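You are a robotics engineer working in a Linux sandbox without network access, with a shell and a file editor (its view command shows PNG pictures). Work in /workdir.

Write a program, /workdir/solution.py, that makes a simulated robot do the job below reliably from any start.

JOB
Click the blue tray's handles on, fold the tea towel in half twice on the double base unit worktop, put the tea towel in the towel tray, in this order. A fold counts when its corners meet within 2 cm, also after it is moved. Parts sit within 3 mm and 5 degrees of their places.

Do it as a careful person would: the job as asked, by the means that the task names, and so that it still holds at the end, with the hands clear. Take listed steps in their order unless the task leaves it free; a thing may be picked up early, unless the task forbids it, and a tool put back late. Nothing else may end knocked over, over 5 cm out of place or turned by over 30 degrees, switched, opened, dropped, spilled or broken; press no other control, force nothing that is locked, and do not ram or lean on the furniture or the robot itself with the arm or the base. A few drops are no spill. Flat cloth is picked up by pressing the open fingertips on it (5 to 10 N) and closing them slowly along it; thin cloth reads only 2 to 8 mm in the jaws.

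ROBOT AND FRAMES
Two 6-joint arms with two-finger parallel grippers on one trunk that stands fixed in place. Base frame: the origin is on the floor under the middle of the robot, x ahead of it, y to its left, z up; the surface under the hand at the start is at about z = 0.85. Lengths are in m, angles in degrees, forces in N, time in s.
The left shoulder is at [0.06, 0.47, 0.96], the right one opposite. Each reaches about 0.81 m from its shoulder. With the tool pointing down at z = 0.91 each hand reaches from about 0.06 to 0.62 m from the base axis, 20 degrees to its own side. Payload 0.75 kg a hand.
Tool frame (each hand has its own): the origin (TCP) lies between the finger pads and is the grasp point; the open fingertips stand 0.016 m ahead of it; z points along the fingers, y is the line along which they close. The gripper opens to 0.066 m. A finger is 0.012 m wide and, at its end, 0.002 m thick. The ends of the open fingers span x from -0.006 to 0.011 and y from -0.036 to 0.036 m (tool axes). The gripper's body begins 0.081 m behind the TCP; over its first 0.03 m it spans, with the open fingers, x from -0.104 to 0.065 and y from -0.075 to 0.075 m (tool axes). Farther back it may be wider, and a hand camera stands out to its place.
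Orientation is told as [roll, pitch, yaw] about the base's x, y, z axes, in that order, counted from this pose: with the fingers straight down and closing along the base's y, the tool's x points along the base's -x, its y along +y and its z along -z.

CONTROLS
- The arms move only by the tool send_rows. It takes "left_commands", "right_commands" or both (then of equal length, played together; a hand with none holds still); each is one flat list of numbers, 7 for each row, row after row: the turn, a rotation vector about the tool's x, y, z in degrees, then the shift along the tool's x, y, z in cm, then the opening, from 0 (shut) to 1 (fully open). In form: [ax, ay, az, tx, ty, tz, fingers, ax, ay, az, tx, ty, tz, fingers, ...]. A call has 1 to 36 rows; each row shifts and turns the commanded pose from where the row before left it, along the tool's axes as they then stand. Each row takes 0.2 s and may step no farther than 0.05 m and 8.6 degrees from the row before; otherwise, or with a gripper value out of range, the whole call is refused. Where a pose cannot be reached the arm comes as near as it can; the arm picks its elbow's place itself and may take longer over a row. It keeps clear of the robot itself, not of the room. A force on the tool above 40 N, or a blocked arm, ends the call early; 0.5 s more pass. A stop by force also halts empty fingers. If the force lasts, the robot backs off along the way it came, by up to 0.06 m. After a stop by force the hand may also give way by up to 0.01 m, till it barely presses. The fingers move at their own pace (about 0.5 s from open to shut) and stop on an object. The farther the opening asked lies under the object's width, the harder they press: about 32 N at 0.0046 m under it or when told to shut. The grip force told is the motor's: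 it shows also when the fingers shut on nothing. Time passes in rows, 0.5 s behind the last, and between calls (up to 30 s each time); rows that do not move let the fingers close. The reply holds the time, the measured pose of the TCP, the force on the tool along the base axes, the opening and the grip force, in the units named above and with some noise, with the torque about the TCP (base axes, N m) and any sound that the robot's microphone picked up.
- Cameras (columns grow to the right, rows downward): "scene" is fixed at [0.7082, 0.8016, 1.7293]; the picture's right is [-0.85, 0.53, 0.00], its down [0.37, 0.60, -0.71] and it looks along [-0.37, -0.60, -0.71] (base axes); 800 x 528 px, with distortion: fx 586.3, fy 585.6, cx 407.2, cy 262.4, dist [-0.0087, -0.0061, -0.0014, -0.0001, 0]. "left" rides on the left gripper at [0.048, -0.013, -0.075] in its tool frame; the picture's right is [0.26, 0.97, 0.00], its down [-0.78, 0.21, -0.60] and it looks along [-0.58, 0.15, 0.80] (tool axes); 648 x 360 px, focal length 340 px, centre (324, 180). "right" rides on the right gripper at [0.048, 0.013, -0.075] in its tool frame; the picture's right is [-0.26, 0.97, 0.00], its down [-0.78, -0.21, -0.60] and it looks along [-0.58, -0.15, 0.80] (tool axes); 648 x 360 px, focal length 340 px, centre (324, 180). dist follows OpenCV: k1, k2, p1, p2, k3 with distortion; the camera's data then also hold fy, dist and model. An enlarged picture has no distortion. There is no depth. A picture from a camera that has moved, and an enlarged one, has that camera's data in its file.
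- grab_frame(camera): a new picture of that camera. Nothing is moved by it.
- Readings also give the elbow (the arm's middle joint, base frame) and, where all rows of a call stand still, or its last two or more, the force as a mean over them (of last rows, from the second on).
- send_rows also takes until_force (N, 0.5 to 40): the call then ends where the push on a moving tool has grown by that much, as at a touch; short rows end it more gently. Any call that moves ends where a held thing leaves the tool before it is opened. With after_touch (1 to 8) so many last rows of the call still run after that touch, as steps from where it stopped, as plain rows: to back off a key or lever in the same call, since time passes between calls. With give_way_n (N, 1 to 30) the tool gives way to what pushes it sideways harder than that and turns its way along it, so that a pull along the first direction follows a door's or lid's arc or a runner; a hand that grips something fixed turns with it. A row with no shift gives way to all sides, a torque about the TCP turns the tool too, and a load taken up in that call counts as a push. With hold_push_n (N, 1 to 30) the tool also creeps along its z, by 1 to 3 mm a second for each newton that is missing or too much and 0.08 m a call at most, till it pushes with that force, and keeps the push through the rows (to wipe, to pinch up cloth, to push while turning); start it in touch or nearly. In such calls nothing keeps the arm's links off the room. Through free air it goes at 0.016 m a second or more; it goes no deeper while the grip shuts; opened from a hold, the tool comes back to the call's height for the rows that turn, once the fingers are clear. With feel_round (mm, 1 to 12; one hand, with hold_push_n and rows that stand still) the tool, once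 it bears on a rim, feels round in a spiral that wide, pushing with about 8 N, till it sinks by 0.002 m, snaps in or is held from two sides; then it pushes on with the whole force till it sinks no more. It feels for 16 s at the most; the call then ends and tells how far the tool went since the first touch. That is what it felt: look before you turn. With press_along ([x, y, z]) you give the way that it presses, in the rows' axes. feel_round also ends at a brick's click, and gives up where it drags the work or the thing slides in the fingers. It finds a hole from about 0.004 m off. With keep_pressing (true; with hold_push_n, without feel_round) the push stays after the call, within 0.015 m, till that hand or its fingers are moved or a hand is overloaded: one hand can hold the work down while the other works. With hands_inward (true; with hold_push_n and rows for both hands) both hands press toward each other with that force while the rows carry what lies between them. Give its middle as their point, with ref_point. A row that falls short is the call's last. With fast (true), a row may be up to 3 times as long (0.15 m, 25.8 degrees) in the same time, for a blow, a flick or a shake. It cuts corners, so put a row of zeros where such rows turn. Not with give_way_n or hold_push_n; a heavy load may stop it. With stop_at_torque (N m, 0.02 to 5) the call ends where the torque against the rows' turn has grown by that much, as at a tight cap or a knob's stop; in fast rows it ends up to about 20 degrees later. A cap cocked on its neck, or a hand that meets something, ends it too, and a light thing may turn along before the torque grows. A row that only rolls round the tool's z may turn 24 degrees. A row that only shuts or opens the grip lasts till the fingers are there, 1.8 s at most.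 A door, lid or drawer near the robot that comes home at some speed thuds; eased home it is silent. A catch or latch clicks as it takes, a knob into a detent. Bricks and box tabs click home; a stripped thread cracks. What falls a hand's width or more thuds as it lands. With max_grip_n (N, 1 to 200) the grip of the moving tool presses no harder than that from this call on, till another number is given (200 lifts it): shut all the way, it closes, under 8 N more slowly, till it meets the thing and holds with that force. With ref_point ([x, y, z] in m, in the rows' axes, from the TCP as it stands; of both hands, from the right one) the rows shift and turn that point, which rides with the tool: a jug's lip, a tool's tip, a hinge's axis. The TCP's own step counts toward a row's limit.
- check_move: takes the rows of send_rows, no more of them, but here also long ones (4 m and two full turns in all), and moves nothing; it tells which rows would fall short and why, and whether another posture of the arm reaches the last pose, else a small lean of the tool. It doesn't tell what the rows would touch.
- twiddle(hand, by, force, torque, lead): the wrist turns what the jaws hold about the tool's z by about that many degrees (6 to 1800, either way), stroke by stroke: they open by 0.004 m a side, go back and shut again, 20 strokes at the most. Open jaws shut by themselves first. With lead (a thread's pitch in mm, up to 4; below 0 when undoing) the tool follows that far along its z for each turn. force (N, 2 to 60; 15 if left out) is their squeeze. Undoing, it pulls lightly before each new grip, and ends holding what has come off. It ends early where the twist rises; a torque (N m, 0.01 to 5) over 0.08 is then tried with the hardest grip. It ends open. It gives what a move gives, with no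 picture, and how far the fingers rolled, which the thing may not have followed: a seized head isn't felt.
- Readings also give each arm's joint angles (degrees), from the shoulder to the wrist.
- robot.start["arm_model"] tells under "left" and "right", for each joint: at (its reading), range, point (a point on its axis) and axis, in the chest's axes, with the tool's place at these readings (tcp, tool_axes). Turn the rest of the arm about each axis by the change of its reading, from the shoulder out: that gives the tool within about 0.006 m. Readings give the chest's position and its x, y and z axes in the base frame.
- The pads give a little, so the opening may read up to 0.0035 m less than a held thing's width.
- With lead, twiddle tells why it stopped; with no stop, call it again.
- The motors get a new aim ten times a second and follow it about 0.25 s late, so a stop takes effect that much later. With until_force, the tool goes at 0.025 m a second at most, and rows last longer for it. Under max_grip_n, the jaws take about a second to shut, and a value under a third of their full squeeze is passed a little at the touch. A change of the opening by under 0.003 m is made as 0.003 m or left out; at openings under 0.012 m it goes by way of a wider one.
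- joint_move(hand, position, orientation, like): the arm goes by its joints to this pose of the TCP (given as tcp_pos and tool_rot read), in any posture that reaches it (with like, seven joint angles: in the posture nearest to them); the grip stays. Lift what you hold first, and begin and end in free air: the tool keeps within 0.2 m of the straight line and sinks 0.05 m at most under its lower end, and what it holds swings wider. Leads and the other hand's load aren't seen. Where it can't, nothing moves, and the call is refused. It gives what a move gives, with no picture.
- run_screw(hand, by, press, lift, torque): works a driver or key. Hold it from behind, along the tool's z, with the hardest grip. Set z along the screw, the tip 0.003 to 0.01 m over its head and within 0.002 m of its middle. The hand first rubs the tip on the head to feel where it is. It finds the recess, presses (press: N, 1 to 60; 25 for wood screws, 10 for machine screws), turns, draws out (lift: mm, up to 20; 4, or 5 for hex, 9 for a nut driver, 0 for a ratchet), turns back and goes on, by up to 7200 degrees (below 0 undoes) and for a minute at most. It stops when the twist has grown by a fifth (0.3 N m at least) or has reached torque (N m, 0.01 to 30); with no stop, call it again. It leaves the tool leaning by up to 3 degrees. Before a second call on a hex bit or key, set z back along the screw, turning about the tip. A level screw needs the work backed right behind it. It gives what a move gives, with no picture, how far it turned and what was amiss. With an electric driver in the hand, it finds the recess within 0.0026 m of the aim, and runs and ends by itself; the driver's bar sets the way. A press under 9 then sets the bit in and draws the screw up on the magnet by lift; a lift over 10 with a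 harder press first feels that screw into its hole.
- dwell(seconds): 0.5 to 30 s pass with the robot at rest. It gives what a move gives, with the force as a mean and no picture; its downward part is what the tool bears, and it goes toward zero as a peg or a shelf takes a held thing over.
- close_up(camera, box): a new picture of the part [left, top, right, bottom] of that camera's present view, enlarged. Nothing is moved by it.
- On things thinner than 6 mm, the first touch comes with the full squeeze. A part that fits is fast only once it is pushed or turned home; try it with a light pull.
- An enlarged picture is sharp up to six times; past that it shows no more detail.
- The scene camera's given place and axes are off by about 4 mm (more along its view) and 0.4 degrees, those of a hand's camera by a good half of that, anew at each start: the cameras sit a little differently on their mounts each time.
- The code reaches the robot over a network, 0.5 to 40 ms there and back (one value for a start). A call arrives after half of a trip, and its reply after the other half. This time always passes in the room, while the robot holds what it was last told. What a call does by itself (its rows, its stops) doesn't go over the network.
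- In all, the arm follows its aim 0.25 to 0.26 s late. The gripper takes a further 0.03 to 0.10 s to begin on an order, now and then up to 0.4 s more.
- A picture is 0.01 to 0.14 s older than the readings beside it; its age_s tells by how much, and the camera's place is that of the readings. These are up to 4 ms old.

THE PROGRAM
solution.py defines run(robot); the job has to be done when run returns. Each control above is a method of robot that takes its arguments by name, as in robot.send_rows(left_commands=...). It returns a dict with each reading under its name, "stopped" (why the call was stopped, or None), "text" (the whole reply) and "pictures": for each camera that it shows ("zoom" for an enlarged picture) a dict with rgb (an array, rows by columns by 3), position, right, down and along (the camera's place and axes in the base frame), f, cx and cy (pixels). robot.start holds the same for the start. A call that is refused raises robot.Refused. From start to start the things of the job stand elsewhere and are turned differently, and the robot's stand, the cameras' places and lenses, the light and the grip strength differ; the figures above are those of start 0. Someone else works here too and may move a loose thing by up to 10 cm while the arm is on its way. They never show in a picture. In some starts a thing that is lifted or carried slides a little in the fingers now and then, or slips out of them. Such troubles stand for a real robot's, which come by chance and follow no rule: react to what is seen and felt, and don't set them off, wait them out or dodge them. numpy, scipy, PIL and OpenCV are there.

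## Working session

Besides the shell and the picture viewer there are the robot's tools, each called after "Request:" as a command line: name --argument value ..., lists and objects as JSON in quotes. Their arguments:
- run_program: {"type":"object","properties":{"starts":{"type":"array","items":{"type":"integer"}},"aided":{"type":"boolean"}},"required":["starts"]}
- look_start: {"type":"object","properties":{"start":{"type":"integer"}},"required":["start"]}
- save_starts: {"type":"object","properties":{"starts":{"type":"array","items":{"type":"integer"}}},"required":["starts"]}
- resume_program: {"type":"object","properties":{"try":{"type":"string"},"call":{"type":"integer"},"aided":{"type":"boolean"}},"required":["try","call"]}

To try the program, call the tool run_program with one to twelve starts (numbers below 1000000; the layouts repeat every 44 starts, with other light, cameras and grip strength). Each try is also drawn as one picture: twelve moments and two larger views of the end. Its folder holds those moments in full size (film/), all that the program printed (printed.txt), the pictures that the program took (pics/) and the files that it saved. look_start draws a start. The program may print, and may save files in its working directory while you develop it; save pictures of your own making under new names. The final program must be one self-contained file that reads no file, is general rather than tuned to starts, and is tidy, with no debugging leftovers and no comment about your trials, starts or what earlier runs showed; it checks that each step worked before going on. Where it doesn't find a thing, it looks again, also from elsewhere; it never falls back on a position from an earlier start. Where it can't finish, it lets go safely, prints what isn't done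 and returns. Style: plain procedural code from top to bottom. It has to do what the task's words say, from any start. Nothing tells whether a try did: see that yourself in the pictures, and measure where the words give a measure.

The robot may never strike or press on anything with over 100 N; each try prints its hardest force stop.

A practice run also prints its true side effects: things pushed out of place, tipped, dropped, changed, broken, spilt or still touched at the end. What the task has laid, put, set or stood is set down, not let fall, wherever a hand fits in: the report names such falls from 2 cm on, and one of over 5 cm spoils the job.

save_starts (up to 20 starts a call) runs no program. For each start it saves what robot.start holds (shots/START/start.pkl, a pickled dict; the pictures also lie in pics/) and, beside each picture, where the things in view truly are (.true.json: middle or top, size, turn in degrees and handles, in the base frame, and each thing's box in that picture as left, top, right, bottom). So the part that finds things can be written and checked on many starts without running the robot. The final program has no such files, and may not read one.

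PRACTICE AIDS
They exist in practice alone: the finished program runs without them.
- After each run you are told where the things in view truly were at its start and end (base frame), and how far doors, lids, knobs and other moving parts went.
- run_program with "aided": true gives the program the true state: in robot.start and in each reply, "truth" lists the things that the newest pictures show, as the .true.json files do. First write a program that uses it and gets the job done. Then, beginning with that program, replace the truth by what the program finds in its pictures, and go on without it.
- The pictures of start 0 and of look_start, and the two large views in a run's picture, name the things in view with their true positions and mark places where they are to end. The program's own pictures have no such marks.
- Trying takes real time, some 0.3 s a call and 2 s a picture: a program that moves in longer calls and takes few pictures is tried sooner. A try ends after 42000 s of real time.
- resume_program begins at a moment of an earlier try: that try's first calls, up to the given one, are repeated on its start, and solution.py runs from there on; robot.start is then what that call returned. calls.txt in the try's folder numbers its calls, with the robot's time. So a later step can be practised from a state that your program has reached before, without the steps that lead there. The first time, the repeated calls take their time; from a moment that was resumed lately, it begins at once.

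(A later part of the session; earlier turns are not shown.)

```bash
cd /workdir && cat src/b_see.py src/bb_find.py
```

```text
# ---------------------------------------------------------------- pictures

def eye(picture):
    return np.array(picture['position']), Rot.from_matrix(np.transpose([picture['right'], picture['down'], picture['along']])).as_matrix()


def project(picture, points, camera):
    d = (np.asarray(points) - camera[0]) @ camera[1]
    return d[..., :2] / np.maximum(d[..., 2:], 1e-3) * picture['f'] + [picture['cx'] - 0.5, picture['cy'] - 0.5]


def rays(picture, pixels):
    return np.c_[(pixels + 0.5 - [picture['cx'], picture['cy']]) / picture['f'], np.ones(len(pixels))]


def hand_view(robot, hand):
    reply = robot.grab_frame(camera=hand)
    keep(TAG[0], reply, hand)  #DEV
    return reply['pictures'][hand], within(pose(hand), mount[hand])


def scene_view(robot, middle, radius):
    """An enlarged picture of what lies within the radius."""
    whole = robot.start['pictures']['scene']
    height, breadth = whole['rgb'].shape[:2]
    ring = project(whole, [flat(middle) + radius * way(a) + z * UP for a in range(0, 360, 30) for z in (0, 0.04)], eye(whole))
    box = np.clip([ring.min(0), ring.max(0)], [[0, 0], [40, 40]], [[breadth - 40, height - 40], [breadth, height]])
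    reply = robot.close_up(camera='scene', box=[int(v) for v in box.ravel()])
    keep(TAG[0], reply, 'zoom')  #DEV
    return reply['pictures']['zoom'], eye(reply['pictures']['zoom'])


def colours(picture):
    """How blue each pixel is beside the picture's white, and how light."""
    rgb = cv2.GaussianBlur(picture['rgb'].astype(np.float32), (0, 0), 0.8)
    blue, light = (rgb[..., 2] - rgb[..., 0]) / (rgb[..., 2] + rgb[..., 0] + 30), rgb.max(2)
    pale = (light > 60) & (np.abs(blue) < 0.15)
    return blue - (np.median(blue[pale]) if pale.any() else 0), light


def finger_mount(hand, pictures):
    """The hand camera's pose on the tool, corrected by where it sees the open fingertips."""
    light = cv2.GaussianBlur(np.max([picture['rgb'].max(2) for picture in pictures], 0), (0, 0), 0.7)
    (place, axes), ends, seen = mount[hand], [], []
    for y, pointing in ((-SIDE[hand] * JAW / 2, [SIDE[hand], -1]), (SIDE[hand] * JAW / 2, [-0.2 * SIDE[hand], -1])):
        ends.append([FINGER_EDGE, y, TIP[2]])
        left, top = np.int32(project(pictures[0], ends[-1], mount[hand])) - 45
        window = light[top:top + 90, left:left + 90]
        dark = np.argwhere(window <= np.mean(np.percentile(window, [5, 60])))[:, ::-1]
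        seen.append(dark[np.argsort(dark @ pointing)[-2:]].mean(0) + [left, top])
    fit = least_squares(lambda shift: np.r_[(project(pictures[0], ends, (place + shift / 1000, axes)) - seen).ravel(), shift / 4], np.zeros(3))
    return (place + fit.x / 1000, axes) if fit.cost < 25 else (place, axes)


# ---------------------------------------------------------------- seeing the towel
# A layer is the pose of the towel's flat cut, mirrored where the cloth is folded over.
# In the cut, x runs from the near to the far edge and y from the right to the left edge.

NEAR_LEFT, NEAR_RIGHT, FAR_RIGHT, FAR_LEFT = CORNERS = np.array([[-0.15, 0.19], [-0.15, -0.1735], [0.15, -0.19], [0.15, 0.1735]])
BOWS = CubicSpline(np.linspace(0, 1, 11), np.transpose([
    [0, 0, 11, 21, 18, 14, 14, 13, 3, -4, 0], [0, 8, 11, 12, 19, 22, 14, 3, 1, 4, 0],
    [0, -7, -12, -12, -10, -10, -14, -18, -16, -9, 0], [0, 1, 3, -1, -8, -14, -12, -6, -1, 0, 0]]) / 1000)
STRIPES = [(u - 0.0152, u + 0.0152, 0, 1) for u in (0.087, 0.147, 0.856, 0.916)] + [(0, 1, v - 0.0075, v + 0.0075) for v in (0.093, 0.911)]
GRAIN, SPAN = 0.0005, 0.3
PLY = 0.002


def cloth(u, v):
    """The cut's point at u (0 left to 1 right) and v (0 near to 1 far)."""
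    u, v = np.broadcast_arrays(u, v)
    plain = np.stack([(1 - u) * (1 - v), u * (1 - v), u * v, (1 - u) * v], -1) @ CORNERS
    return plain + np.stack([(1 - v) * BOWS(u)[..., 0] + v * BOWS(u)[..., 1], (1 - u) * BOWS(v)[..., 2] + u * BOWS(v)[..., 3]], -1)


def border(u0, u1, v0, v1):
    u, v = np.linspace(u0, u1, 40), np.linspace(v0, v1, 40)
    return np.vstack([cloth(u, v0), cloth(u1, v), cloth(u[::-1], v1), cloth(u0, v[::-1])])


def stripe_map():
    """For each spot of the cut its distance from the blue stripes, below 0 within them."""
    size = int(2 * SPAN / GRAIN)
    blue = np.zeros((size, size), np.uint8)
    for stripe in STRIPES:
        cv2.fillPoly(blue, [np.int32(np.round((border(*stripe)[:, ::-1] + SPAN) / GRAIN * 16))], 1, shift=4)
    signed = cv2.distanceTransform(1 - blue, cv2.DIST_L2, 5) - cv2.distanceTransform(blue, cv2.DIST_L2, 5)
    return cv2.GaussianBlur(signed, (0, 0), 1) * GRAIN


PATTERN = stripe_map()


def off_stripes(spots, order=1):
    return map_coordinates(PATTERN, np.moveaxis((spots + SPAN) / GRAIN, -1, 0), order=order, mode='nearest')


def on(layer, spots):
    """Where spots of the cut lie in the room."""
    return layer[0] + np.asarray(spots) @ layer[1][:, :2].T


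def spot_of(layer, point):
    return (point - layer[0]) @ layer[1][:, :2]


def stripe_marks(picture):
    """Pixels within blue, pixels that are pale, and pixels on a border of blue to pale."""
    blue, light = colours(picture)
    is_blue = np.uint8((blue > 0.13) & (light > 30))
    pale = np.uint8((blue < 0.07) & (light > 48))
    ring = np.ones((3, 3), np.uint8)
    rim = (is_blue > cv2.erode(is_blue, ring)) & (cv2.dilate(pale, ring, iterations=3) > 0) & (cv2.dilate(np.uint8(light < 40), ring, iterations=2) == 0)
    rows, columns = np.nonzero(rim)
    slope = np.stack(np.gradient(blue)[::-1], -1)[rows, columns]
    steep = np.maximum(np.linalg.norm(slope, axis=1), 0.02)
    edge = np.c_[columns, rows] - slope / steep[:, None] * np.clip((blue[rows, columns] - 0.16) / steep, -1, 1)[:, None]
    return np.argwhere(is_blue)[:, ::-1], np.argwhere(pale[::2, ::2])[:, ::-1] * 2, edge


def match_stripes(picture, camera, layer, pivot, shown, spread):
    """Shift and turn the camera about the pivot, by about the spread, till the stripes fit the layer.

    shown tells which spots of the cut to go by. Gives the camera's pose and the share of the stripes' borders that fits."""
    riding = relative((pivot, np.eye(3)), camera)

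    def moved(change):
        return within(twisted((pivot, np.eye(3)), change * spread), riding)

    def spots(directions, change):
        p, R = relative(layer, moved(change))
        d = directions @ R.T
        return p[:2] + d[:, :2] * (p[2] / np.maximum(-d[:, 2], 0.02))[:, None]

    def pick(pixels, change, margin, count):
        directions = rays(picture, pixels)
        at = spots(directions, change)
        directions = directions[shown(at) & (np.abs(at) < CORNERS.max(0) + 0.025 + margin).all(1)]
        return directions[::len(directions) // count + 1]

    blue, pale, edge = stripe_marks(picture)
    wide = 2.5 * spread[0]
    blue, pale = pick(blue, np.zeros(6), wide / 2, 400), pick(pale, np.zeros(6), wide / 2, 700)
    if len(blue) < 30 or len(pale) < 30:
        return camera, 0.
    grid = np.linspace(-2.5, 2.5, 2 * int(wide / 0.004) + 3)
    shifts = np.stack(np.meshgrid(grid, grid), -1).reshape(-1, 2)
    slid = (shifts * spread[:2] @ layer[1][:2, :2])[:, None]
    guesses = []
    for rise in (-1.4, -0.7, 0, 0.7, 1.4) if spread[2] > 0.0025 else (0,):
        for spin in np.linspace(-2, 2, 2 * int(spread[5] / 0.02) + 3):
            change = np.array([0, 0, rise, 0, 0, spin])
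            cost = np.clip(off_stripes(spots(blue, change) + slid, 0) / 0.006, 0, 1).mean(1)
            cost += 3 * np.clip(-off_stripes(spots(pale, change) + slid, 0) / 0.003, 0, 1).mean(1)
            cost += 0.01 * ((shifts ** 2).sum(1) + change @ change)
            guesses.append((cost.min(), np.r_[shifts[cost.argmin()], change[2:]]))
    best = (-np.inf, camera, 0.)
    for _, change in sorted(guesses, key=lambda guess: guess[0])[:3]:
        for tolerance in (4, 2, 1):
            marks = pick(edge, change, 0, 700)
            if len(marks) < 40:
                break
            blur = 0.0008 + 2 * np.linalg.norm(spots(marks + [0, 1 / picture['f'], 0], change) - spots(marks, change), axis=1)

            def misfit(change):
                miss = off_stripes(spots(marks, change)) / blur / tolerance
                return np.r_[np.sign(miss) * np.sqrt(np.log1p(miss ** 2) * 100 / len(marks)), change]

            change = least_squares(misfit, change, max_nfev=25).x
        else:
            share = np.mean(np.abs(off_stripes(spots(marks, change))) < 1.5 * blur)
            merit = share - 0.01 * change @ change - 3 * np.mean(off_stripes(spots(pale, change)) < -0.002)
            best = max(best, (merit, moved(change), share), key=lambda fit: fit[0])
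    return best[1:]


def locate(view, layer, focus, shown, shift, spin, height=0.):
    """The layer, moved to where the view shows its stripes, and the share of them that fits."""
    picture, camera = view
    spread = np.array([shift, shift, height + 1e-5, 8 * height + 1e-5, 8 * height + 1e-5, np.radians(spin)])
    fitted, share = match_stripes(picture, camera, layer, on(layer, focus), shown, spread)
    seen = within(camera, relative(fitted, layer))
    axes = turn(UP, heading(seen[1][:, 0]) - heading(layer[1][:, 0])) @ layer[1]
    dev_draw(picture, fitted, layer, shown, share)  #DEV
    return (on(seen, focus) - axes[:, :2] @ focus, axes), share


def around(focus, radius):
    return lambda spots: np.linalg.norm(spots - focus, axis=1) < radius


def everywhere(spots):
    return np.ones(len(spots), bool)


def near_half(spots):
    return spots[:, 0] < -0.02


# ---------------------------------------------------------------- finding things
# A thing's shape is a list of convex parts, each given by its corners; its origin is the middle of its foot.

def block(xs, ys, zs):
    return np.array([[x, y, z] for x in xs for y in ys for z in zs])


def tray_shape():
    corners = [[i * (0.1062 + 0.0115 * np.cos(t)), j * (0.0935 + 0.0115 * np.sin(t)), z]
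               for i in (1, -1) for j in (1, -1) for t in np.linspace(0, np.pi / 2, 4) for z in (0.001, 0.0396)]
    ledge = block([0.1157, 0.1377], [-0.03, 0.03], [0.0285, LEDGE])
    tongue = np.vstack([block([0.1252, 0.1308], [-0.02, 0.02], [LEDGE, 0.049]), block([0.1267, 0.1293], [-0.0185, 0.0185], [TONGUE_TOP])])
    return [np.array(corners)] + [part * [side, 1, 1] for side in (1, -1) for part in (ledge, tongue)]


def handle_shape():
    bend = [(0.0117 + 0.0093 * np.cos(t), 0.0329 + 0.0093 * np.sin(t), t) for t in np.linspace(0, np.pi / 2, 3)]
    half = [(0.021, 0.016, 0)] + bend
    t = np.linspace(0, 2 * np.pi, 12, endpoint=False)
    rings = [[0, y, z] + 0.0046 * np.c_[np.sin(t), np.cos(t) * np.cos(a), np.cos(t) * np.sin(a)]
             for y, z, a in half + [(-y, z, np.pi - a) for y, z, a in half[::-1]]]
    return [block([-0.01, 0.01], [-0.0265, 0.0265], [0, 0.016])] + [np.vstack(pair) for pair in zip(rings, rings[1:])]


def stripe_shape():
    pieces = []
    for u0, u1, v0, v1 in STRIPES:
        u, v = (np.linspace(a, b, 11 if b - a == 1 else 2) for a, b in ((u0, u1), (v0, v1)))
        pieces += [cloth(*np.meshgrid(u[i:i + 2], v[j:j + 2])).reshape(4, 2) @ np.eye(2, 3) for i in range(len(u) - 1) for j in range(len(v) - 1)]
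    return pieces


FLOOR, LEDGE, TONGUE_TOP, TONGUE_OUT = 0.004, 0.04, 0.052, 0.128
TRAY, HANDLE, TOWEL = tray_shape(), handle_shape(), stripe_shape()
CELL = 0.002


def shadow(points, place):
    """The spots of the worktop that the points hide from a camera at the place."""
    return place[:2] + (points - place)[:, :2] * (place[2] - TOP) / np.maximum(place[2] - points[:, 2:], 0.005)


def placed(shape, frame):
    return [frame[0] + part @ frame[1].T for part in shape]


def from_above(view, values, middle, radius):
    """The picture's values on a grid of the worktop: rows go along x, columns along y."""
    steps = np.arange(-round(radius / CELL), round(radius / CELL) + 1) * CELL
    pixels = project(view[0], flat(middle) + np.stack(np.meshgrid(steps, steps, [0], indexing='ij'), -1)[:, :, 0], view[1])
    return cv2.remap(np.float32(values), np.float32(pixels), None, cv2.INTER_LINEAR)


def drawn(view, parts, middle, radius):
    """The cells of such a grid that the parts cover."""
    half = round(radius / CELL)
    cover = np.zeros((2 * half + 1,) * 2, np.float32)
    for part in parts:
        cells = (shadow(part, view[1][0]) - middle[:2])[:, ::-1] / CELL + half
        cv2.fillConvexPoly(cover, cv2.convexHull(np.int32(cells * 16)), 1, shift=4)
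    return cover


def search(view, evidence, shape, size, middle, yaws):
    """The pose at which the shape covers the most evidence."""
    found = []
    for yaw in yaws:
        cover = drawn(view, placed(shape, (middle, turn(UP, yaw))), middle, size)
        score = cv2.filter2D(evidence, -1, cover, borderType=cv2.BORDER_CONSTANT)
        cell = np.array(np.unravel_index(score.argmax(), score.shape))
        found.append((score.max(), (middle + np.r_[cell - len(score) // 2, 0] * CELL, turn(UP, yaw))))
    return max(found, key=lambda one: one[0])[1]


def outline(shape, frame, place, step):
    """Points of the shape's outline as seen from the place, and the way that it runs at each, in the shape's axes."""
    hulls, points, runs, owners = [], [], [], []
    for owner, part in enumerate(shape):
        spots = np.float32(shadow(frame[0] + part @ frame[1].T, place))
        order = cv2.convexHull(spots, returnPoints=False)[:, 0]
        hulls.append(spots[order])
        for a, b in zip(part[order], np.roll(part[order], -1, 0)):
            count = round(np.linalg.norm(b - a) / step)
            points += [a + (b - a) * (i + 0.5) / count for i in range(count)]
            runs += [b - a] * count
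            owners += [owner] * count
    points, runs = np.array(points), np.array(runs)
    spots, free = shadow(frame[0] + points @ frame[1].T, place), np.ones(len(points), bool)
    for owner, hull in enumerate(hulls):
        side, off = np.roll(hull, -1, 0) - hull, spots[:, None] - hull
        free &= ((side[:, 0] * off[..., 1] - side[:, 1] * off[..., 0]).min(1) <= 0) | (np.array(owners) == owner)
    return points[free], runs[free]


def borders(rgb, pixels, normals, reach, blue_inside):
    """How far along each outward normal the nearest border between deep blue and grey lies, or nan."""
    steps = np.arange(-reach - 3, reach + 3.1, 0.5)
    lines = cv2.remap(rgb, np.float32(pixels[:, None] + steps[:, None] * normals[:, None]), None, cv2.INTER_LINEAR, borderMode=cv2.BORDER_REPLICATE)
    blue = (lines[..., 2] - lines[..., 0]) / (lines[..., 2] + lines[..., 0] + 25)
    inner, outer = np.s_[:, :-12], np.s_[:, 12:]
    deep, grey = (inner, outer) if blue_inside else (outer, inner)
    change = np.linalg.norm(lines[:, 2:] - lines[:, :-2], axis=2)
    before, here, after = change[:, 4:-6], change[:, 5:-5], change[:, 6:-4]
    fits = (blue[deep] > 0.25) & (blue[deep] - blue[grey] > 0.14) & (lines.max(2)[grey] > 45) & (here >= before) & (here > after) & (here > 5)
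    merit = fits * np.sqrt(here) * np.exp(-0.5 * (steps[6:-6] / reach) ** 2)
    offsets = steps[6:-6] + 0.25 * (before - after) / np.minimum(before - 2 * here + after, -1e-6)
    return np.where(fits.any(1), offsets[np.arange(len(pixels)), merit.argmax(1)], np.nan)


def fit_outline(view, shape, frame, spread, pivot=np.zeros(3)):
    """Shift and turn the frame about its pivot, by about the spread, till the shape's outline fits the picture.

    Gives the frame and the share of the outline in view that fits."""
    picture, camera = view
    rgb = cv2.GaussianBlur(np.float32(picture['rgb']), (0, 0), 0.7)
    scale = picture['f'] / np.linalg.norm(frame[0] + frame[1] @ pivot - camera[0])

    def moved(change):
        R = Rot.from_rotvec(change[3:] * spread[3:]).as_matrix()
        return within(frame, (change[:3] * spread[:3] + pivot - R @ pivot, R))

    def seen(points, change):
        return project(picture, placed([points], moved(change))[0], camera)

    change = np.zeros(6)
    for reach in np.geomspace(max(4, 2.5 * spread[:3].max() * scale), 3, 6).round():
        points, runs = outline(shape, moved(change), camera[0], 0.003 if shape is TRAY else 0.0015)
        pixels = seen(points, change)
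        inside = ((pixels > 4) & (pixels < np.array(rgb.shape[1::-1]) - 5)).all(1)
        if shape is TRAY:
            inside &= points[:, 2] > 0.025  # lower down, the steel mirrors the blue
        if inside.sum() < 15:
            return frame, 0.
        points, pixels = points[inside], pixels[inside]
        normals = (seen(points + 0.01 * runs[inside], change) - pixels)[:, ::-1] * [-1, 1]
        normals /= np.linalg.norm(normals, axis=1, keepdims=True) + 1e-12
        offsets = borders(rgb, pixels, normals, reach, shape is TRAY)
        found = np.isfinite(offsets)

        def off(change):
            return (((seen(points, change) - pixels) * normals).sum(1) - offsets)[found]

        def misfit(change):
            miss = off(change) / max(0.7, reach / 5)
            return np.r_[np.sign(miss) * np.sqrt(np.log1p(miss ** 2) * 0.5), change]

        change = least_squares(misfit, change, max_nfev=15).x
    dev_outline(view, shape, moved(change), (pixels + offsets[:, None] * normals)[found], np.sum(np.abs(off(change)) < 1.5) / len(points))  #DEV
    return moved(change), np.sum(np.abs(off(change)) < 1.5) / len(points)


def spread_of(shift, spin, height=1e-6, tilt=1e-4):
    return np.r_[shift, shift, height, np.radians([tilt, tilt, spin])]


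def blue_or_grey(view, middle, radius):
    """From above: 1 where the picture is deep blue, -1 where it is grey, 0 where it is too dark to tell."""
    blue, light = colours(view[0])
    return from_above(view, np.clip((blue - 0.24) / 0.08, -1, 1) * (light > 25), middle, radius)


def spot_towel(view, middle, radius):
    blue, light = colours(view[0])
    stripes = from_above(view, np.clip(blue, 0, 0.3) * (light > 30), middle, radius)
    stripes = cv2.morphologyEx(stripes, cv2.MORPH_TOPHAT, np.ones((9, 9)))
    return search(view, stripes - cv2.GaussianBlur(stripes, (0, 0), 6), TOWEL, 0.25, flat(middle) + PLY * UP, range(-45, 46, 3))


def spot_tray(view, middle, radius):
    return search(view, blue_or_grey(view, middle, radius), TRAY, 0.22, flat(middle), range(0, 180, 4))


def fit_tray(view, guess):
    away = unit(guess[0] - view[1][0])
    fits = [fit_outline(view, TRAY, (guess[0] + shift * away, turn(UP, spin) @ guess[1]), spread_of(0.006, 3)) for spin in (0, 90) for shift in (0, 0.015, 0.03)]
    return max(fits, key=lambda fit: fit[1])


def loose_handle(view, tray):
    """The best seen of the handles that stand in the tray, or None."""
    def cover(shape, frame):
        return drawn(view, placed(shape, frame), tray[0], 0.22)

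    inside = cover([block([-0.112, 0.112], [-0.099, 0.099], [LEDGE])], tray) > sum(cover(HANDLE, seat) for seat in seats(tray))
    evidence = np.float32(np.where(inside, -blue_or_grey(view, tray[0], 0.22), -0.5))
    for _ in range(3):
        handle, share = fit_outline(view, HANDLE, search(view, evidence, HANDLE, 0.08, tray[0] + FLOOR * UP, range(0, 180, 6)), spread_of(0.003, 5))
        log('   handle', round(share, 2))  #DEV
        if share > 0.45:
            return handle
        evidence[cover(HANDLE, handle) > 0] = -1
    return None


def seats(tray):
    return [within(tray, (np.array([side * TONGUE_OUT, 0, LEDGE]), np.eye(3))) for side in (1, -1)]


def find_towel(robot):
    middle, radius = np.array([0.48, 0.08, TOP]), 0.42
    towel = spot_towel(scene_view(robot, middle, radius), middle, radius)
    return locate(scene_view(robot, towel[0], 0.28), towel, np.zeros(2), everywhere, 0.008, 2)


def find_tray(robot):
    middle, radius = np.array([0.42, -0.3, TOP]), 0.38
    guess = spot_tray(scene_view(robot, middle, radius), middle, radius)
    view = scene_view(robot, guess[0], 0.2)
    return *fit_tray(view, guess), view
```

```bash
cd /workdir && cat src/c_fold.py src/z_dev.py src/y_run.py
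```

```text
# ---------------------------------------------------------------- calibration

def side_on(hand, tilt, roll, yaw=0):
    """Tool axes with the jaws along the heading yaw, the fingers tilted inward and rolled forward."""
    return turn(UP, yaw) @ turn(Y, -roll) @ lean(-90 * SIDE[hand], tilt)


def calibrate(robot, towel):
    """Learn the arms' flaws from how the hand cameras see the flat towel."""
    def over(x, y, z, tilts, roll):
        return {hand: (*reaching(hand, flat(towel[0]) + [x, y * SIDE[hand], z], side_on(hand, tilts[hand], roll)), 1.) for hand in HANDS}

    first, second = FIRST_TILT, {hand: 25 for hand in HANDS}
    start = {hand: (*reaching(hand, flat(towel[0]) + [-0.12, 0.13 * SIDE[hand], 0.14], lean(-40 * SIDE[hand], 0)), 1.) for hand in HANDS}
    tour = [[start], [over(-0.13, 0.145, 0.09, first, 0)], [over(-0.17, 0.145, 0.13, first, 45), over(-0.17, 0.145, 0.065, first, 45)],
            [over(-0.17, 0.1, 0.065, second, 45)], [over(-0.14, 0.11, 0.16, second, 45), over(0, 0.145, 0.14, first, 0)],
            [over(0.07, 0.145, 0.06, first, 0)], [over(0.07, 0.085, 0.05, second, 0)]]
    looks = {hand: [] for hand in HANDS}
    for legs in tour:
        move(robot, *legs)
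        for hand in HANDS:
            looks[hand].append((hand_view(robot, hand)[0], reading(hand), forward(hand, joints(hand))[1]))
    weight = 1 / np.r_[[0.0015] * 3, np.radians([0.6] * 3)]
    for hand in HANDS:
        mount[hand] = finger_mount(hand, [picture for picture, _, _ in looks[hand]])
        for spread in ([0.012, 0.012, 0.007, 0.05, 0.05, 0.05], [0.004, 0.004, 0.003, 0.02, 0.02, 0.02]):
            A, b = [np.diag(1 / DOUBT)], [np.zeros(len(DOUBT))]
            for picture, read, J in looks[hand]:
                guess = twisted(read, effects(read, J) @ flaws[hand])
                camera, share = match_stripes(picture, within(guess, mount[hand]), towel, guess[0], everywhere, np.array(spread))
                seen = twist(read, within(camera, inverse(mount[hand])))
                if share > 0.65:
                    A.append(effects(read, J) * weight[:, None])
                    b.append(seen * weight)
                    if spread[0] > 0.01:
                        flaws[hand] = np.linalg.lstsq(np.vstack(A), np.concatenate(b), rcond=None)[0]
            flaws[hand] = np.linalg.lstsq(np.vstack(A), np.concatenate(b), rcond=None)[0]
        wanted[hand] = pose(hand)
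        log('cal', hand, len(A) - 1)  #DEV
        if len(A) < 5:
            return False
    return True


def feel_edge(robot, y):
    """The x of the worktop's near edge, found by touching it with the right fingertips, or None."""
    def leg(x, z):
        return {'right': (*at_tip([x, y, TOP + z], side_on('right', FIRST_TILT['right'], SCOOP_ROLL)), 0.)}

    move(robot, leg(NEAREST, 0.12), leg(NEAREST, 0.02))
    move(robot, leg(NEAREST, -0.01), leg(NEAREST + 0.008, -0.01), step=0.015)
    edge = None
    for x in np.arange(NEAREST + 0.02, 0.4, 0.012):
        move(robot, leg(x, -0.01), touching=True)
        show('feel %.3f' % x, ['right'])  #DEV
        if x - tip('right')[0] > 0.007:
            edge = tip('right')[0] + 0.0015
            break
    back = tip('right')[0] - 0.02
    move(robot, leg(back, -0.01), leg(back, 0.1), step=0.025)
    return edge


# ---------------------------------------------------------------- the tray's handles

def along(frame):
    """The heading of the tool that has its jaws across a handle or a tongue."""
    return wrap(heading(frame[1][:, 1]) - 30, 180) + 30


def aligned(frame, R):
    """The frame, turned end for end if that brings it nearer to these axes."""
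    return frame[0], frame[1] if frame[1][:, 1] @ R[:, 1] > 0 else frame[1] @ turn(UP, 180)


def in_hand(view, held, shift):
    """The held handle's pose on the tool as the view shows it, and the share of its outline that fits."""
    spread = np.r_[shift / 2, shift, shift, 8 * shift, 4 * shift, 4 * shift]
    handle, share = fit_outline(view, HANDLE, within(pose('right'), held), spread, 0.012 * UP)
    return relative(pose('right'), handle), share


def pick_handle(robot, handle):
    """Take the handle by the long sides of its block. Gives its pose on the tool, or None."""
    def leg(back, z, gap):
        return {'right': (*at_tip(handle[0] - back * way(along(handle)) + z * UP, lean(along(handle), 0)), gap / JAW)}

    move(robot, leg(0.03, 0.14, JAW), leg(0.03, 0.075, JAW))
    TAG[0] = 'handle'; before = handle  #DEV
    handle, share = fit_outline(hand_view(robot, 'right'), HANDLE, handle, spread_of(0.008, 4, 0.002, 1))
    log('HANDLE', round(share, 2), 'vs scene', mm(handle[0] - before[0]), 'yaw %.1f' % wrap(along(handle) - along(before), 180))  #DEV
    if share < 0.5:
        return None
    move(robot, leg(0, 0.06, 0.042), leg(0, 0.03, 0.042), step=0.02)
    move(robot, leg(0, 0.007, 0.042), step=0.012)
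    jaws(robot, ['right'], 0, 5, max_grip_n=200)
    show('gripped', ['right'])  #DEV
    place, axes = relative(pose('right'), handle)
    held = place * [1, 0, 1], aligned((place, DOWN @ turn(UP, 90)), axes)[1]
    if not 0.016 < width('right') < 0.023 or not move(robot, shifted(['right'], 0.012 * UP), step=0.012):
        return None
    TAG[0] = 'held'; before = held  #DEV
    held, share = in_hand(hand_view(robot, 'right'), held, 0.003)
    log('HELD', round(share, 2), mm(held[0]), 'vs expected', mm(held[0] - before[0]), Rot.from_matrix(held[1] @ before[1].T).as_rotvec(degrees=True).round(1))  #DEV
    return held if share > 0.3 else None


def click_on(robot, held, tray, side):
    """Carry the held handle to the tongue on that side of the tray and press it home. Tells whether it clicked."""
    def leg(inward, back, z, force=0):
        seat = seats(tray)[side]
        place = seat[0] + inward * unit(tray[0] - seat[0]) - back * way(along(seat)) + z * UP
        goal = within(aligned((place, seat[1]), pose('right')[1] @ held[1]), inverse(held))
        return {'right': pressed('right', goal, -force * UP)}

    def look(shift):
        view = hand_view(robot, 'right')
        seen, share = fit_outline(view, TRAY, tray, spread_of(shift, 250 * shift, shift / 3, 100 * shift), relative(tray, seats(tray)[side])[0])
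        slid, held_share = in_hand(view, held, 0.0015)
        log('TONGUE', round(share, 2), mm(relative(seats(tray)[side], seats(seen)[side])[0]), Rot.from_matrix(seen[1] @ tray[1].T).as_rotvec(degrees=True).round(1), 'held', round(held_share, 2), mm(slid[0] - held[0]))  #DEV
        return seen, share, slid if held_share > 0.3 else held

    move(robot, shifted(['right'], 0.03 * UP), leg(0.04, 0.03, 0.018), step=0.02)
    TAG[0] = 'tongue'  #DEV
    tray, share, held = look(0.008)
    if share < 0.3:
        return False
    move(robot, leg(0, 0, 0.026), leg(0, 0, 0.016), step=0.015)
    TAG[0] = 'over'  #DEV
    tray, share, held = look(0.0015)
    move(robot, leg(0, 0, 0.024), leg(0, 0, 0.0145), step=0.012)
    for z, force in ((0.005, 2), (0.001, 8), (0, 16), (0, 24), (0, 32)):
        log('   seat', mm(relative(seats(tray)[side], within(pose('right'), held))[0]), np.round(state['right_contact_force']).tolist(), 'w %.4f' % width('right'), '->', z, force)  #DEV
        move(robot, leg(0, 0, z, force), step=0.005, touching=True)
        clicked = 'click' in state['text']
        if clicked:
            break
    log('   seat', mm(relative(seats(tray)[side], within(pose('right'), held))[0]), np.round(state['right_contact_force']).tolist(), 'CLICK' if clicked else 'NO CLICK', extra())  #DEV
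    TAG[0] = 'pressed'; hand_view(robot, 'right'); scene_view(robot, tray[0], 0.2)  #DEV
    here = pose('right')
    move(robot, {'right': here}, touching=True)
    jaws(robot, ['right'], 0.04)
    move(robot, {'right': (here[0] + 0.06 * UP, here[1])}, step=0.02)
    TAG[0] = 'clicked'; hand_view(robot, 'right')  #DEV
    return clicked


# ---------------------------------------------------------------- handling the cloth

FIRST_TILT = {'left': -15, 'right': 10}
SECOND_TILT = {'left': 37, 'right': 32}
PRESS_YAW = {'left': -20, 'right': 115}
SCOOP_ROLL = 38
OVERHANG = 0.019
NEAREST = 0.212
CREASE_SLANT = -1.9


def slide(robot, layer, spots, goal):
    """Press a fingertip of each hand on its spot of the layer and slide the cloth, kept taut, till the layer lies at the goal."""
    spin = wrap(heading(goal[1][:, 0]) - heading(layer[1][:, 0]))
    pivot = np.mean(list(spots.values()), 0)
    start, end = flat(on(layer, pivot)), flat(on(goal, pivot))

    def place(spot, s):
        arm = turn(UP, spin * s) @ (flat(on(layer, spot)) - start)
        return start + (end - start) * [s, s * s, 0] + arm + unit(arm) * 0.004 * min(1, 5 * s) * abs(spin) / 90

    def leg(s, z, force=0):
        poses = {}
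        for hand, spot in spots.items():
            point = place(spot, s)
            out = unit(point - SHOULDER[hand])
            axes = turn(np.cross(out, UP), 12) @ lean(PRESS_YAW[hand] + spin * s / 4, 0)
            push = force * (0.4 * unit(point - place(spot, s - 0.05)) - UP if s else -UP)
            poses[hand] = (*pressed(hand, reaching(hand, point + z * UP, axes), push), 0.)
        return poses

    move(robot, leg(0, 0.12), leg(0, 0.025))
    move(robot, leg(0, 0.003, 5), step=0.012, touching=True)
    missed = {hand: flat(tip(hand)) - place(spot, 0) for hand, spot in spots.items()}
    count = 3 + int(max(np.linalg.norm(place(spot, 1) - place(spot, 0)) for spot in spots.values()) / 0.015)
    move(robot, *[leg(s, 0.003, 5) for s in np.linspace(0, 1, count)[1:]], touching=True)
    for _ in range(2):
        short = {hand: place(spot, 1) + turn(UP, spin) @ missed[hand] - flat(tip(hand)) for hand, spot in spots.items()}
        if max(np.linalg.norm(v) for v in short.values()) > 0.003:
            move(robot, {hand: (wanted[hand][0] + short[hand], wanted[hand][1]) for hand in spots}, touching=True)
    here = {hand: pose(hand) for hand in spots}
    move(robot, here, *[{hand: reaching(hand, tip(hand) + z * UP, here[hand][1]) for hand in spots} for z in (0.01, 0.04)], step=0.015)


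def scoop_pose(hand, point, tilt, x, z, gap):
    """The pose with the lower fingertip so far ahead of and above the point."""
    return (*at_tip(point + [x, 0, z] + turn(Y, -SCOOP_ROLL) @ X * gap / 2, side_on(hand, tilt, SCOOP_ROLL)), gap / JAW)


def face_edge(robot, points, tilts, overhang=OVERHANG):
    """Bring the open hands before the points on the worktop's edge."""
    move(robot, *[{hand: scoop_pose(hand, point + wide * SIDE[hand] * Y, tilts[hand], -0.018 - overhang, z, JAW) for hand, point in points.items()}
                  for z, wide in ((0.13, 0.02), (0.012, 0))])


def scoop(robot, points, tilts, overhang=OVERHANG, under=0.018):
    """Pass the lower fingers under the overhanging cloth and shut the jaws on it. Tells whether all hold it."""
    def leg(x, z, gap):
        return {hand: scoop_pose(hand, point, tilts[hand], x - 0.006 * np.sin(np.radians(abs(tilts[hand]))), z, gap) for hand, point in points.items()}

    move(robot, leg(-0.016 - overhang, -under, JAW), step=0.02)
    move(robot, leg(-0.007, -under, JAW), step=0.02)
    show('under', points)  #DEV
    move(robot, leg(-0.002, -0.008, JAW), leg(-0.002, 0.01, JAW), step=0.008)
    show('lifted', points)  #DEV
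    gaps = [JAW, 0.058, 0.05, 0.042, 0.034, 0.026, 0.02, 0.02]
    play(robot, {hand: [(*leg(-0.002, 0.01, gap)[hand][:2], before / JAW) for before, gap in zip(gaps, gaps[1:])] for hand in points})
    jaws(robot, points, 0, 5, max_grip_n=25)
    show('shut', points)  #DEV
    wanted.update({hand: (pose(hand)[0], wanted[hand][1]) for hand in points})
    return all(0.0006 < width(hand) < 0.011 for hand in points)


def mirror(a, b):
    """The reflection that lays a on b."""
    n = unit(b - a)
    return n * (n @ (a + b)), np.eye(3) - 2 * np.outer(n, n)


# The reflection of the cut that brings both near corners as close to the far ones as its skew allows.
FIRST_CREASE = mirror(-way(CREASE_SLANT), way(CREASE_SLANT))


def carry_over(robot, starts, goals, tilts, yaw):
    """Take the held edge over the rest of the cloth, to a little short of its goal."""
    def leg(s, z, roll):
        return {hand: reaching(hand, flat(starts[hand] + s * (goals[hand] - starts[hand])) + z * length * UP, side_on(hand, tilts[hand], roll, yaw * s)) for hand in starts}

    length = np.mean([np.linalg.norm(flat(goals[hand]) - flat(starts[hand])) for hand in starts])
    path = [(0.04, 0.1, SCOOP_ROLL), (0.2, 0.24, SCOOP_ROLL), (0.3, 0.33, 30), (0.4, 0.42, 14), (0.5, 0.46, 0)]
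    path += [(0.62 + 0.03 * P['round'], 0.41 + 0.02 * P['round'], 0), (0.78 + 0.04 * P['round'], 0.25 + 0.02 * P['round'], 0), (1 - (0.03 - 0.009 * P['round']) / length, 0.04 / length, 0)]
    return move(robot, *[leg(*point) for point in path], step=0.022)


def lay_down(robot, goals, tilts, yaw, floor):
    """Set the held edge down and let go of it."""
    def leg(x, z, gap):
        return {hand: (*reaching(hand, flat(goal) + (x + gap / 2) * way(yaw) + (floor + z) * UP, side_on(hand, tilts[hand], 0, yaw)), gap / JAW) for hand, goal in goals.items()}

    move(robot, leg(-0.008, 0.022, 0), step=0.01)
    move(robot, leg(0, 0.008, 0), step=0.006)
    DEV['rel'] = {hand: tip(hand) for hand in goals}; DEV['down'] = look_truth(robot, 'down'); [hand_view(robot, hand) for hand in goals]  #DEV
    jaws(robot, goals, 0.014, 4)
    move(robot, leg(0.02, 0.043, 0.014), step=0.008)
    move(robot, shifted(goals, 0.03 * UP))


def crease_yaw(crease):
    """How far a fold turns the jaws that took the cloth at the worktop's edge."""
    return heading(-crease[1] @ X)


def far_part(spots):
    return spots[:, 0] > -0.05


def fold_once(robot, towel, edge, view):
    own, far = {'left': NEAR_LEFT, 'right': NEAR_RIGHT}, {'left': FAR_LEFT, 'right': FAR_RIGHT}

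    def takes(layers):
        return {hand: np.array([edge, on(layers[hand], own[hand])[1] - 0.015 * SIDE[hand], TOP]) for hand in HANDS}

    face_edge(robot, takes({hand: towel for hand in HANDS}), FIRST_TILT)
    ends = {}
    for hand in HANDS:
        TAG[0] = 'take1'  #DEV
        ends[hand], share = locate(hand_view(robot, hand), towel, own[hand], around(own[hand], 0.12), 0.006, 2, 0.002)
        log('LOOK take1', hand, round(share, 2), 'vs scene', mm(on(ends[hand], own[hand]) - on(towel, own[hand])), 'vs truth', mm(on(ends[hand], own[hand]) - true_corners()[HANDS.index(hand)]))  #DEV
    held = scoop(robot, takes(ends), FIRST_TILT)
    plain = {hand: spot_of(ends[hand], tip(hand)) for hand in HANDS}; c0 = true_corners()  #DEV
    move(robot, shifted(HANDS, -0.022 * X), step=0.008)
    before = locate(view, towel, np.zeros(2), far_part, 0.002, 0.5)[0]
    TAG[0] = 'drawn1'  #DEV
    drawn_back, share = locate(scene_view(robot, towel[0], 0.28), (before[0] - 0.012 * X, before[1]), np.zeros(2), far_part, 0.005, 1)
    towel = within(drawn_back, relative(before, towel))
    grips = {hand: spot_of(within(drawn_back, relative(before, ends[hand])), tip(hand)) - [0.003, 0] for hand in HANDS}
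< truncated lines 286-329 >
...c = true_corners()  #DEV
    ends = {}
    for hand in HANDS:
        ends[hand], share = locate(hand_view(robot, hand), top, inward[hand], lambda spots: around(inward[hand], 0.12)(spots) & near_half(spots), 0.006, 3, 0.003)
        log('LOOK take2', hand, round(share, 2), 'vs scene', mm(on(ends[hand], inward[hand]) - on(top, inward[hand])), 'vs truth', mm(on(ends[hand], NEAR_RIGHT) - c[1]), 'under', mm(on(ends[hand], under['right']) - c[2]))  #DEV
    end, share = locate(view, top, NEAR_LEFT, left_end, 0.008, 5)
    log('   far end', round(share, 2), 'vs rigid', mm(on(end, NEAR_LEFT) - on(top, NEAR_LEFT)), 'vs truth', mm(on(end, NEAR_LEFT) - c[0]))  #DEV
    before = on(end, NEAR_LEFT)
    held = scoop(robot, takes(ends), SECOND_TILT)
    tab = (on(ends['right'], (NEAR_RIGHT + under['right']) / 2) - tip('right')) * [1, 1, 0]
    back = (NEAREST - tip('right')[0]) * X
    move(robot, shifted(HANDS, back + 0.005 * UP), step=0.015)
    starts = {hand: tip(hand) for hand in HANDS}
    TAG[0] = 'far2'  #DEV
    end = end[0] + back + 0.008 * X, end[1]
    end, share = locate(scene_view(robot, on(end, NEAR_LEFT + [0.04, -0.04]), 0.14), end, NEAR_LEFT, left_end, 0.015, 5)
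    c = true_corners(); log('TAB2', round(share, 2), 'plain', mm(tab), 'far end lag', mm(on(end, NEAR_LEFT) - before - back), 'free length %.0f' % (1000 * np.linalg.norm(flat(on(end, NEAR_LEFT)) - flat(tip('right')))), 'true (tool)', mm((c[1:3] - tip('right')) @ pose('right')[1]), 'far vs truth', mm(on(end, NEAR_LEFT) - c[0])[:2], 'under', mm(on(end, under['left']) - c[3])[:2])  #DEV
    pair, target = starts['right'] + tab + P['lag2'] * X, on(end, (NEAR_LEFT + under['left']) / 2)
    crease = mirror(pair, target)
    goals = {hand: crease[0] + crease[1] @ starts[hand] - P['flop2'] * X for hand in HANDS}
    carry_over(robot, starts, goals, SECOND_TILT, crease_yaw(crease))
    c1 = look_truth(robot, 'hover2')  #DEV
    TAG[0] = 'land2'  #DEV
    hidden = spot_of(end, tip('right'))[1] + 0.002
    seen, share = locate(hand_view(robot, 'right'), end, NEAR_LEFT, lambda spots: around(NEAR_LEFT, 0.14)(spots) & near_half(spots) & (spots[:, 1] > hidden), 0.006, 3, 0.002)
    log('LOOK land2', round(share, 2), 'moved', mm(on(seen, NEAR_LEFT) - on(end, NEAR_LEFT)), 'vs truth', mm(on(seen, NEAR_LEFT) - c1[0]), 'w %.4f %.4f' % (width('left'), width('right')))  #DEV
    if share > 0.8:
        goals = {hand: goal + on(seen, NEAR_LEFT) - on(end, NEAR_LEFT) for hand, goal in goals.items()}
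    lay_down(robot, goals, SECOND_TILT, crease_yaw(crease), 0.005)
    park(robot)
    c2 = look_truth(robot, 'fold2'); d = DEV['down']; low = [0, 3]  #DEV
    log('RES2', spread(c2), 'miss', mm(c2[1:3].mean(0) - c2[low].mean(0)), 'tip-low', mm(DEV['rel']['right'] - d[low].mean(0)), 'tab', mm(d[1:3] - DEV['rel']['right']), 'hand', mm(DEV['rel']['right'] - goals['right'])[:2], 'low moved', *[mm((q - p)[low, :2].mean(0)) for p, q in ((c, c1), (c1, d), (d, c2))])  #DEV
    outer = within(crease, within((ends['right'][0] + back, ends['right'][1]), FIRST_CREASE))
    return np.r_[target[:2] - outer[1][:2, :2] @ FAR_RIGHT, TOP + 4 * PLY], outer[1]


# ---------------------------------------------------------------- taking the towel to the tray

def top_quarter(spots):
    return (spots[:, 0] > 0.02) & (spots[:, 1] < -0.03)


def draw_packet(robot, packet, goal):
    """Press both fingertips of the nearer hand on the folded towel and slide it till it lies at the goal."""
    start, end = flat(on(packet, PRESS_SPOT)), flat(on(goal, PRESS_SPOT))
    spin = wrap(heading(goal[1][:, 0]) - heading(packet[1][:, 0]))
    hand = 'left' if start[1] > -0.03 else 'right'
    axes = reaching(hand, start + 0.04 * UP, lean(heading(start - SHOULDER[hand]), 5))[1]

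    def leg(s, z, force=0):
        push = force * (0.4 * unit(end - start) * (s > 0) - UP)
        return {hand: (*pressed(hand, at_tip(start + s * (end - start) + z * UP, turn(UP, spin * s) @ axes), push), 0.04 / JAW)}

    move(robot, {hand: (*reaching(hand, start + 0.12 * UP, axes), 0.04 / JAW)}, leg(0, 0.035))
    move(robot, leg(0, 0.006, 5), step=0.012, touching=True)
    missed = flat(tip(hand)) - start
    move(robot, leg(0.05, 0.006, 5), leg(1, 0.006, 5), step=0.015, touching=True)
    for _ in range(2):
        short = end + missed - flat(tip(hand))
        if np.linalg.norm(short) > 0.003:
            move(robot, {hand: (wanted[hand][0] + short, wanted[hand][1])}, touching=True)
    place, axes = pose(hand)
    move(robot, *[{hand: (place + z * UP, axes)} for z in (0, 0.01, 0.04)], step=0.015)


PRESS_SPOT = np.array([0.08, -0.075])


def lay_in_tray(robot, tray, length, tab):
    """Lower the hanging towel into the tray, drawing it back over the floor so that it lies flat."""
    yaw = wrap(heading(tray[1][:, 1]) + P['side'], 180) - P['side']
    far_end = tray[0] + min(0.094, (length + tab) / 2 + 0.012) * way(yaw) + FLOOR * UP

    def leg(back, z, roll, gap=0):
        return {'right': (*reaching('right', far_end - back * way(yaw) + z * UP, side_on('right', P['tilt3'], roll, yaw)), gap / JAW)}

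    start, roll = tip('right'), P['roll3']
    lifts = [reaching('right', start + [x, 0, z], side_on('right', P['tilt3'], r)) for x, z, r in ((0.02, 0.05, SCOOP_ROLL), (0.08, 0.13, 20), (0.11, length + 0.1, 0))]
    move(robot, *[{'right': lift} for lift in lifts], step=0.025)
    look_truth(robot, 'hanging'); log('HANG', spread(true_corners()), mm(true_corners().mean(0) - tip('right')), 'w %.4f' % width('right'))  #DEV
    move(robot, leg(0.03, length + 0.11, 0), step=0.025)
    move(robot, leg(0.024, length + 0.012, 0), step=0.015)
    look_truth(robot, 'dipped'); log('DIP', spread(true_corners()), mm(true_corners().mean(0) - far_end))  #DEV
    move(robot, leg(0.05, length - 0.02, 0), leg(length / 2 + 0.025, length / 2 + 0.005, roll / 2), leg(length - 0.015, 0.035, roll), leg(length - 0.004, 0.012, roll), step=0.012)
    show('laid', ['right']); look_truth(robot, 'laid'); log('LAID', spread(true_corners()), mm(true_corners().mean(0) - far_end))  #DEV
    jaws(robot, ['right'], 0.02, 4)
    move(robot, leg(length + 0.018, 0.05, roll, 0.02), leg(length + 0.03, 0.11, roll, 0.02), step=0.012)


# ---- dev helpers
import os, re, pickle
LOGF, KEPT, TAG, DEV, P = [], [], ['start'], {}, {}
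def log(*a):
    if not LOGF: LOGF.append(open('log.txt', 'w'))
    np.set_printoptions(precision=4, suppress=True, linewidth=200)
    print('%.1f' % state.get('time', 0), *a, file=LOGF[0], flush=True)
def extra(): return ' | '.join(l for l in state['text'].split('\n') if not l.startswith(('left_', 'right_', 'left joints', 'right joints', 'chest', 'time')))
def mm(x): return np.round(np.asarray(x) * 1000).astype(int).tolist()
def show(tag, hands=HANDS):
    log('  ', tag, *['%s err %s F %s w %.4f' % (h[0], mm(tip(h) - wanted[h][0] - wanted[h][1] @ TIP), np.round(state[h + '_contact_force']).astype(int).tolist(), width(h)) for h in hands], extra())
def variant(): return int(re.search(r'start(\d+)', os.getcwd()).group(1)) // 44
def truth(name): return [t for t in state.get('truth', []) if t['name'] == name]
def keep(tag, r, cam):
    pic = r['pictures'][cam]
    cv2.imwrite('k%03d_%s_%s.png' % (len(KEPT), tag, cam[0]), np.asarray(pic['rgb'])[..., ::-1])
    camera = eye(pic) if cam == 'zoom' else within(pose(cam), mount[cam])
    KEPT.append(dict(tag=tag, cam=cam, camera=camera, pic={k: v for k, v in pic.items() if k != 'rgb'}, truth=r.get('truth'), flaws=dict(flaws), mount=dict(mount), offset=DEV.get('offset'), state={k: v for k, v in state.items() if k not in ('pictures', 'truth', 'arm_model', 'text')}))
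    pickle.dump((state['arm_model'], KEPT), open('kept.pkl', 'wb'))
    if r.get('truth'): state['truth'] = r['truth'] + [t for t in state.get('truth', []) if t['name'] not in {u['name'] for u in r['truth']}]
def true_corners():
    t = truth('tea towel')
    return np.array(t[0]['own_corners']) + DEV.get('offset', 0) if t else np.zeros((4, 3))
def look_truth(robot, tag):
    if 'truth' not in state: return np.zeros((4, 3))
    TAG[0] = tag; scene_view(robot, true_corners().mean(0), 0.26)
    return true_corners()
def dev_draw(pic, camera, layer, shown, share):
    im = np.array(pic['rgb'][..., ::-1])
    for st in STRIPES + [(0, 1, 0, 1)]:
        b = border(*st); W = on(layer, b); ok = shown(b)
        for p, u, k in zip(W, project(pic, W, camera), ok):
            if (p - camera[0]) @ camera[1][:, 2] > 0.02 and np.abs(u).max() < 3000: cv2.circle(im, (int(round(u[0])), int(round(u[1]))), 1, (0, 0, 255) if k else (0, 200, 255), -1)
    cv2.putText(im, '%.2f' % share, (5, im.shape[0] - 8), 0, 0.7, (0, 255, 0), 2)
    cv2.imwrite('f%03d_%s.jpg' % (len(KEPT) - 1, TAG[0]), im)
def dev_outline(view, shape, frame, marks, share):
    im = np.array(view[0]['rgb'][..., ::-1])
    for u in marks: cv2.circle(im, (int(round(u[0])), int(round(u[1]))), 1, (0, 255, 0), -1)
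    for u in project(view[0], placed([outline(shape, frame, view[1][0], 0.002)[0]], frame)[0], view[1]):
        if np.abs(u).max() < 3000: cv2.circle(im, (int(round(u[0])), int(round(u[1]))), 1, (0, 0, 255), -1)
    cv2.putText(im, '%.2f' % share, (5, im.shape[0] - 8), 0, 0.7, (0, 255, 0), 2)
    DEV['n'] = DEV.get('n', 0) + 1; DEV['im'] = im
    if KEPT: cv2.imwrite('o%03d_%s_%d.jpg' % (len(KEPT) - 1, TAG[0], DEV['n']), im)
def spread(c): return 'max %.0f %s' % (1000 * np.linalg.norm(c[:, None] - c, axis=2).max(), str(mm(c - c.mean(0))).replace(', ', ','))
def true_layer(c):
    m = c[:, :2].mean(0); H = CORNERS.T @ (c[:, :2] - m)
    return np.r_[m, TOP + PLY], turn(UP, np.degrees(np.arctan2(H[0, 1] - H[1, 0], H[0, 0] + H[1, 1])))


def run(robot):
    begin(robot); v = variant()
    P.update(round=v % 2, flop=0.005, flop2=0.005, lag2=0.006, across=92, over2=0.016, side=30, tilt3=15, roll3=25, spots=dict(left=np.array([-0.06, 0.1]), right=np.array([-0.08, -0.115])))
    P.update(eval(os.environ.get('PP', '{}')))
    log('P', P)
    park(robot)
    towel, share = find_towel(robot)
    if 'truth' in state: DEV['offset'] = (towel[0] - true_layer(true_corners())[0]) * [1, 1, 0]; log('offset', mm(DEV['offset']), share)
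    TAG[0] = 'cal'
    log('calibrated', calibrate(robot, towel))
    edge = feel_edge(robot, towel[0][1] - 0.1)
    if 'truth' in state: log('EDGE', mm(edge - truth('double base unit worktop')[0]['top'][0] + 0.35 - DEV['offset'][0]))
    done = []
    for attempt in range(3):
        park(robot); TAG[0] = 'tray'
        tray, share, view = find_tray(robot)
        handle = loose_handle(view, tray)
        log('TRAY', round(share, 2), mm(tray[0]), round(heading(tray[1][:, 0]), 1), handle and mm(handle[0]), [(t['centre'], t['yaw'], t['tilt']) for t in truth('towel tray') + truth('tray handle')])
        if handle is None or len(done) == 2: break
        side = min((i for i in (0, 1) if all(np.linalg.norm(seats(tray)[i][0] - p) > 0.1 for p in done)), key=lambda i: np.linalg.norm(seats(tray)[i][0] - handle[0]))
        held = pick_handle(robot, handle)
        if held is None:
            jaws(robot, ['right'], 0.04); continue
        click_on(robot, held, tray, side); done.append(seats(tray)[side][0])
    park(robot); TAG[0] = 'flat'
    towel, share = find_towel(robot)
    right = on(towel, NEAR_RIGHT)[1]
    goal = np.array([edge - OVERHANG + 0.15, towel[0][1] - 0.01, TOP + PLY]), np.eye(3)
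    for attempt in range(3):
        slide(robot, towel, {'left': NEAR_LEFT + [0.055, -0.07], 'right': NEAR_RIGHT + [0.055, 0.06]}, goal)
        park(robot); TAG[0] = 'slid'
        view = scene_view(robot, goal[0], 0.28)
        towel, share = locate(view, goal, np.zeros(2), everywhere, 0.008, 2)
        over = edge - on(towel, CORNERS[:2])[:, 0]
        log('SLID', round(share, 2), mm(over), 'true', mm(edge - true_corners()[:2, 0]), 'z', mm(true_corners()[:2, 2] - TOP))
        if np.abs(over - OVERHANG).max() < 0.005: break
    top, lows = fold_once(robot, towel, edge, view)
    TAG[0] = 'strip'
    view = scene_view(robot, on(top, [-0.075, 0]), 0.24)
    top, share = locate(view, top, np.array([-0.1, 0]), near_half, 0.008, 2)
    under = {}
    for i, hand in enumerate(HANDS):
        end, share = locate(view, top, CORNERS[i], lambda spots: around(CORNERS[i], 0.1)(spots) & near_half(spots), 0.005, 3)
        nominal = on(FIRST_CREASE, CORNERS[3 - i])[:2]
        under[hand] = nominal + np.clip(spot_of(end, lows[hand]) - nominal, -0.008, 0.008) * 0.7
        log('LOOK strip', hand, round(share, 2), 'vs rigid', mm(on(end, CORNERS[i]) - on(top, CORNERS[i])), 'vs truth', mm(on(end, CORNERS[i]) - true_corners()[i]), 'under', mm(on(end, under[hand]) - true_corners()[3 - i]))
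    y = max(0.02, right + 0.11)
    goal = strip_goal(top, edge, y)
    for attempt in range(3):
        slide(robot, top, P['spots'], goal)
        park(robot); TAG[0] = 'turned'
        view = scene_view(robot, on(goal, [-0.075, 0]), 0.24)
        top, share = locate(view, goal, np.array([-0.1, 0]), near_half, 0.012, 4)
        top, share2 = locate(view, top, np.array([-0.075, -0.17]), lambda spots: near_half(spots) & (spots[:, 1] < -0.06), 0.005, 3)
        ends = np.array([NEAR_RIGHT, CREASE_END]); c = true_corners()
        log('TURNED', round(share, 2), round(share2, 2), 'off', mm(on(top, ends) - on(goal, ends)), 'true over', mm(edge - c[1:3, 0]), 'z', mm(c[1:3, 2] - TOP), 'pairs', mm(c[0] - c[3]), mm(c[1] - c[2]))
        if np.abs((on(top, ends) - on(goal, ends))[:, 0]).max() < 0.004: break
    packet = fold_again(robot, top, under, edge, view)
    middle = np.array([0.08, -0.1]); TAG[0] = 'packet'
    packet, share = locate(scene_view(robot, on(packet, middle), 0.17), packet, np.array([0.1, -0.14]), top_quarter, 0.01, 4)
    log('PACKET', round(share, 2), mm(on(packet, FAR_RIGHT) - true_corners()[2]))
    take, axes, length = np.array([0.08, -0.008]), np.array([[0, -1., 0], [-1, 0, 0], [0, 0, 1]]), 0.19
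    over = (0.027, 0.036)[v // 2 % 2]
    goal = np.array([edge - over, min(y, 0.03), packet[0][2]]) - axes[:, :2] @ take, axes
    for attempt in range(2):
        draw_packet(robot, packet, goal)
        park(robot); TAG[0] = 'brought'
        packet, share = locate(scene_view(robot, on(goal, middle), 0.17), goal, np.array([0.1, -0.14]), top_quarter, 0.008, 4)
        log('BROUGHT', round(share, 2), mm(on(packet, take) - on(goal, take)), spread(true_corners()), mm(on(packet, FAR_RIGHT) - true_corners()[2]))
        if abs((on(packet, take) - on(goal, take))[0]) < 0.007: break
    TAG[0] = 'tray'; tray, share, view = find_tray(robot)
    points, tilts = {'right': np.array([edge, on(packet, take)[1], TOP])}, {'right': P['tilt3']}
    face_edge(robot, points, tilts, over)
    TAG[0] = 'take3'; hand_view(robot, 'right')
    scoop(robot, points, tilts, over, 0.014)
    tab = edge - on(packet, take)[0] - 0.004
    lay_in_tray(robot, tray, length - tab, tab)
    park(robot)
    c = look_truth(robot, 'end'); scene_view(robot, tray[0], 0.2); log('END', spread(c), mm(relative(tray, (c.mean(0), np.eye(3)))[0]))
```

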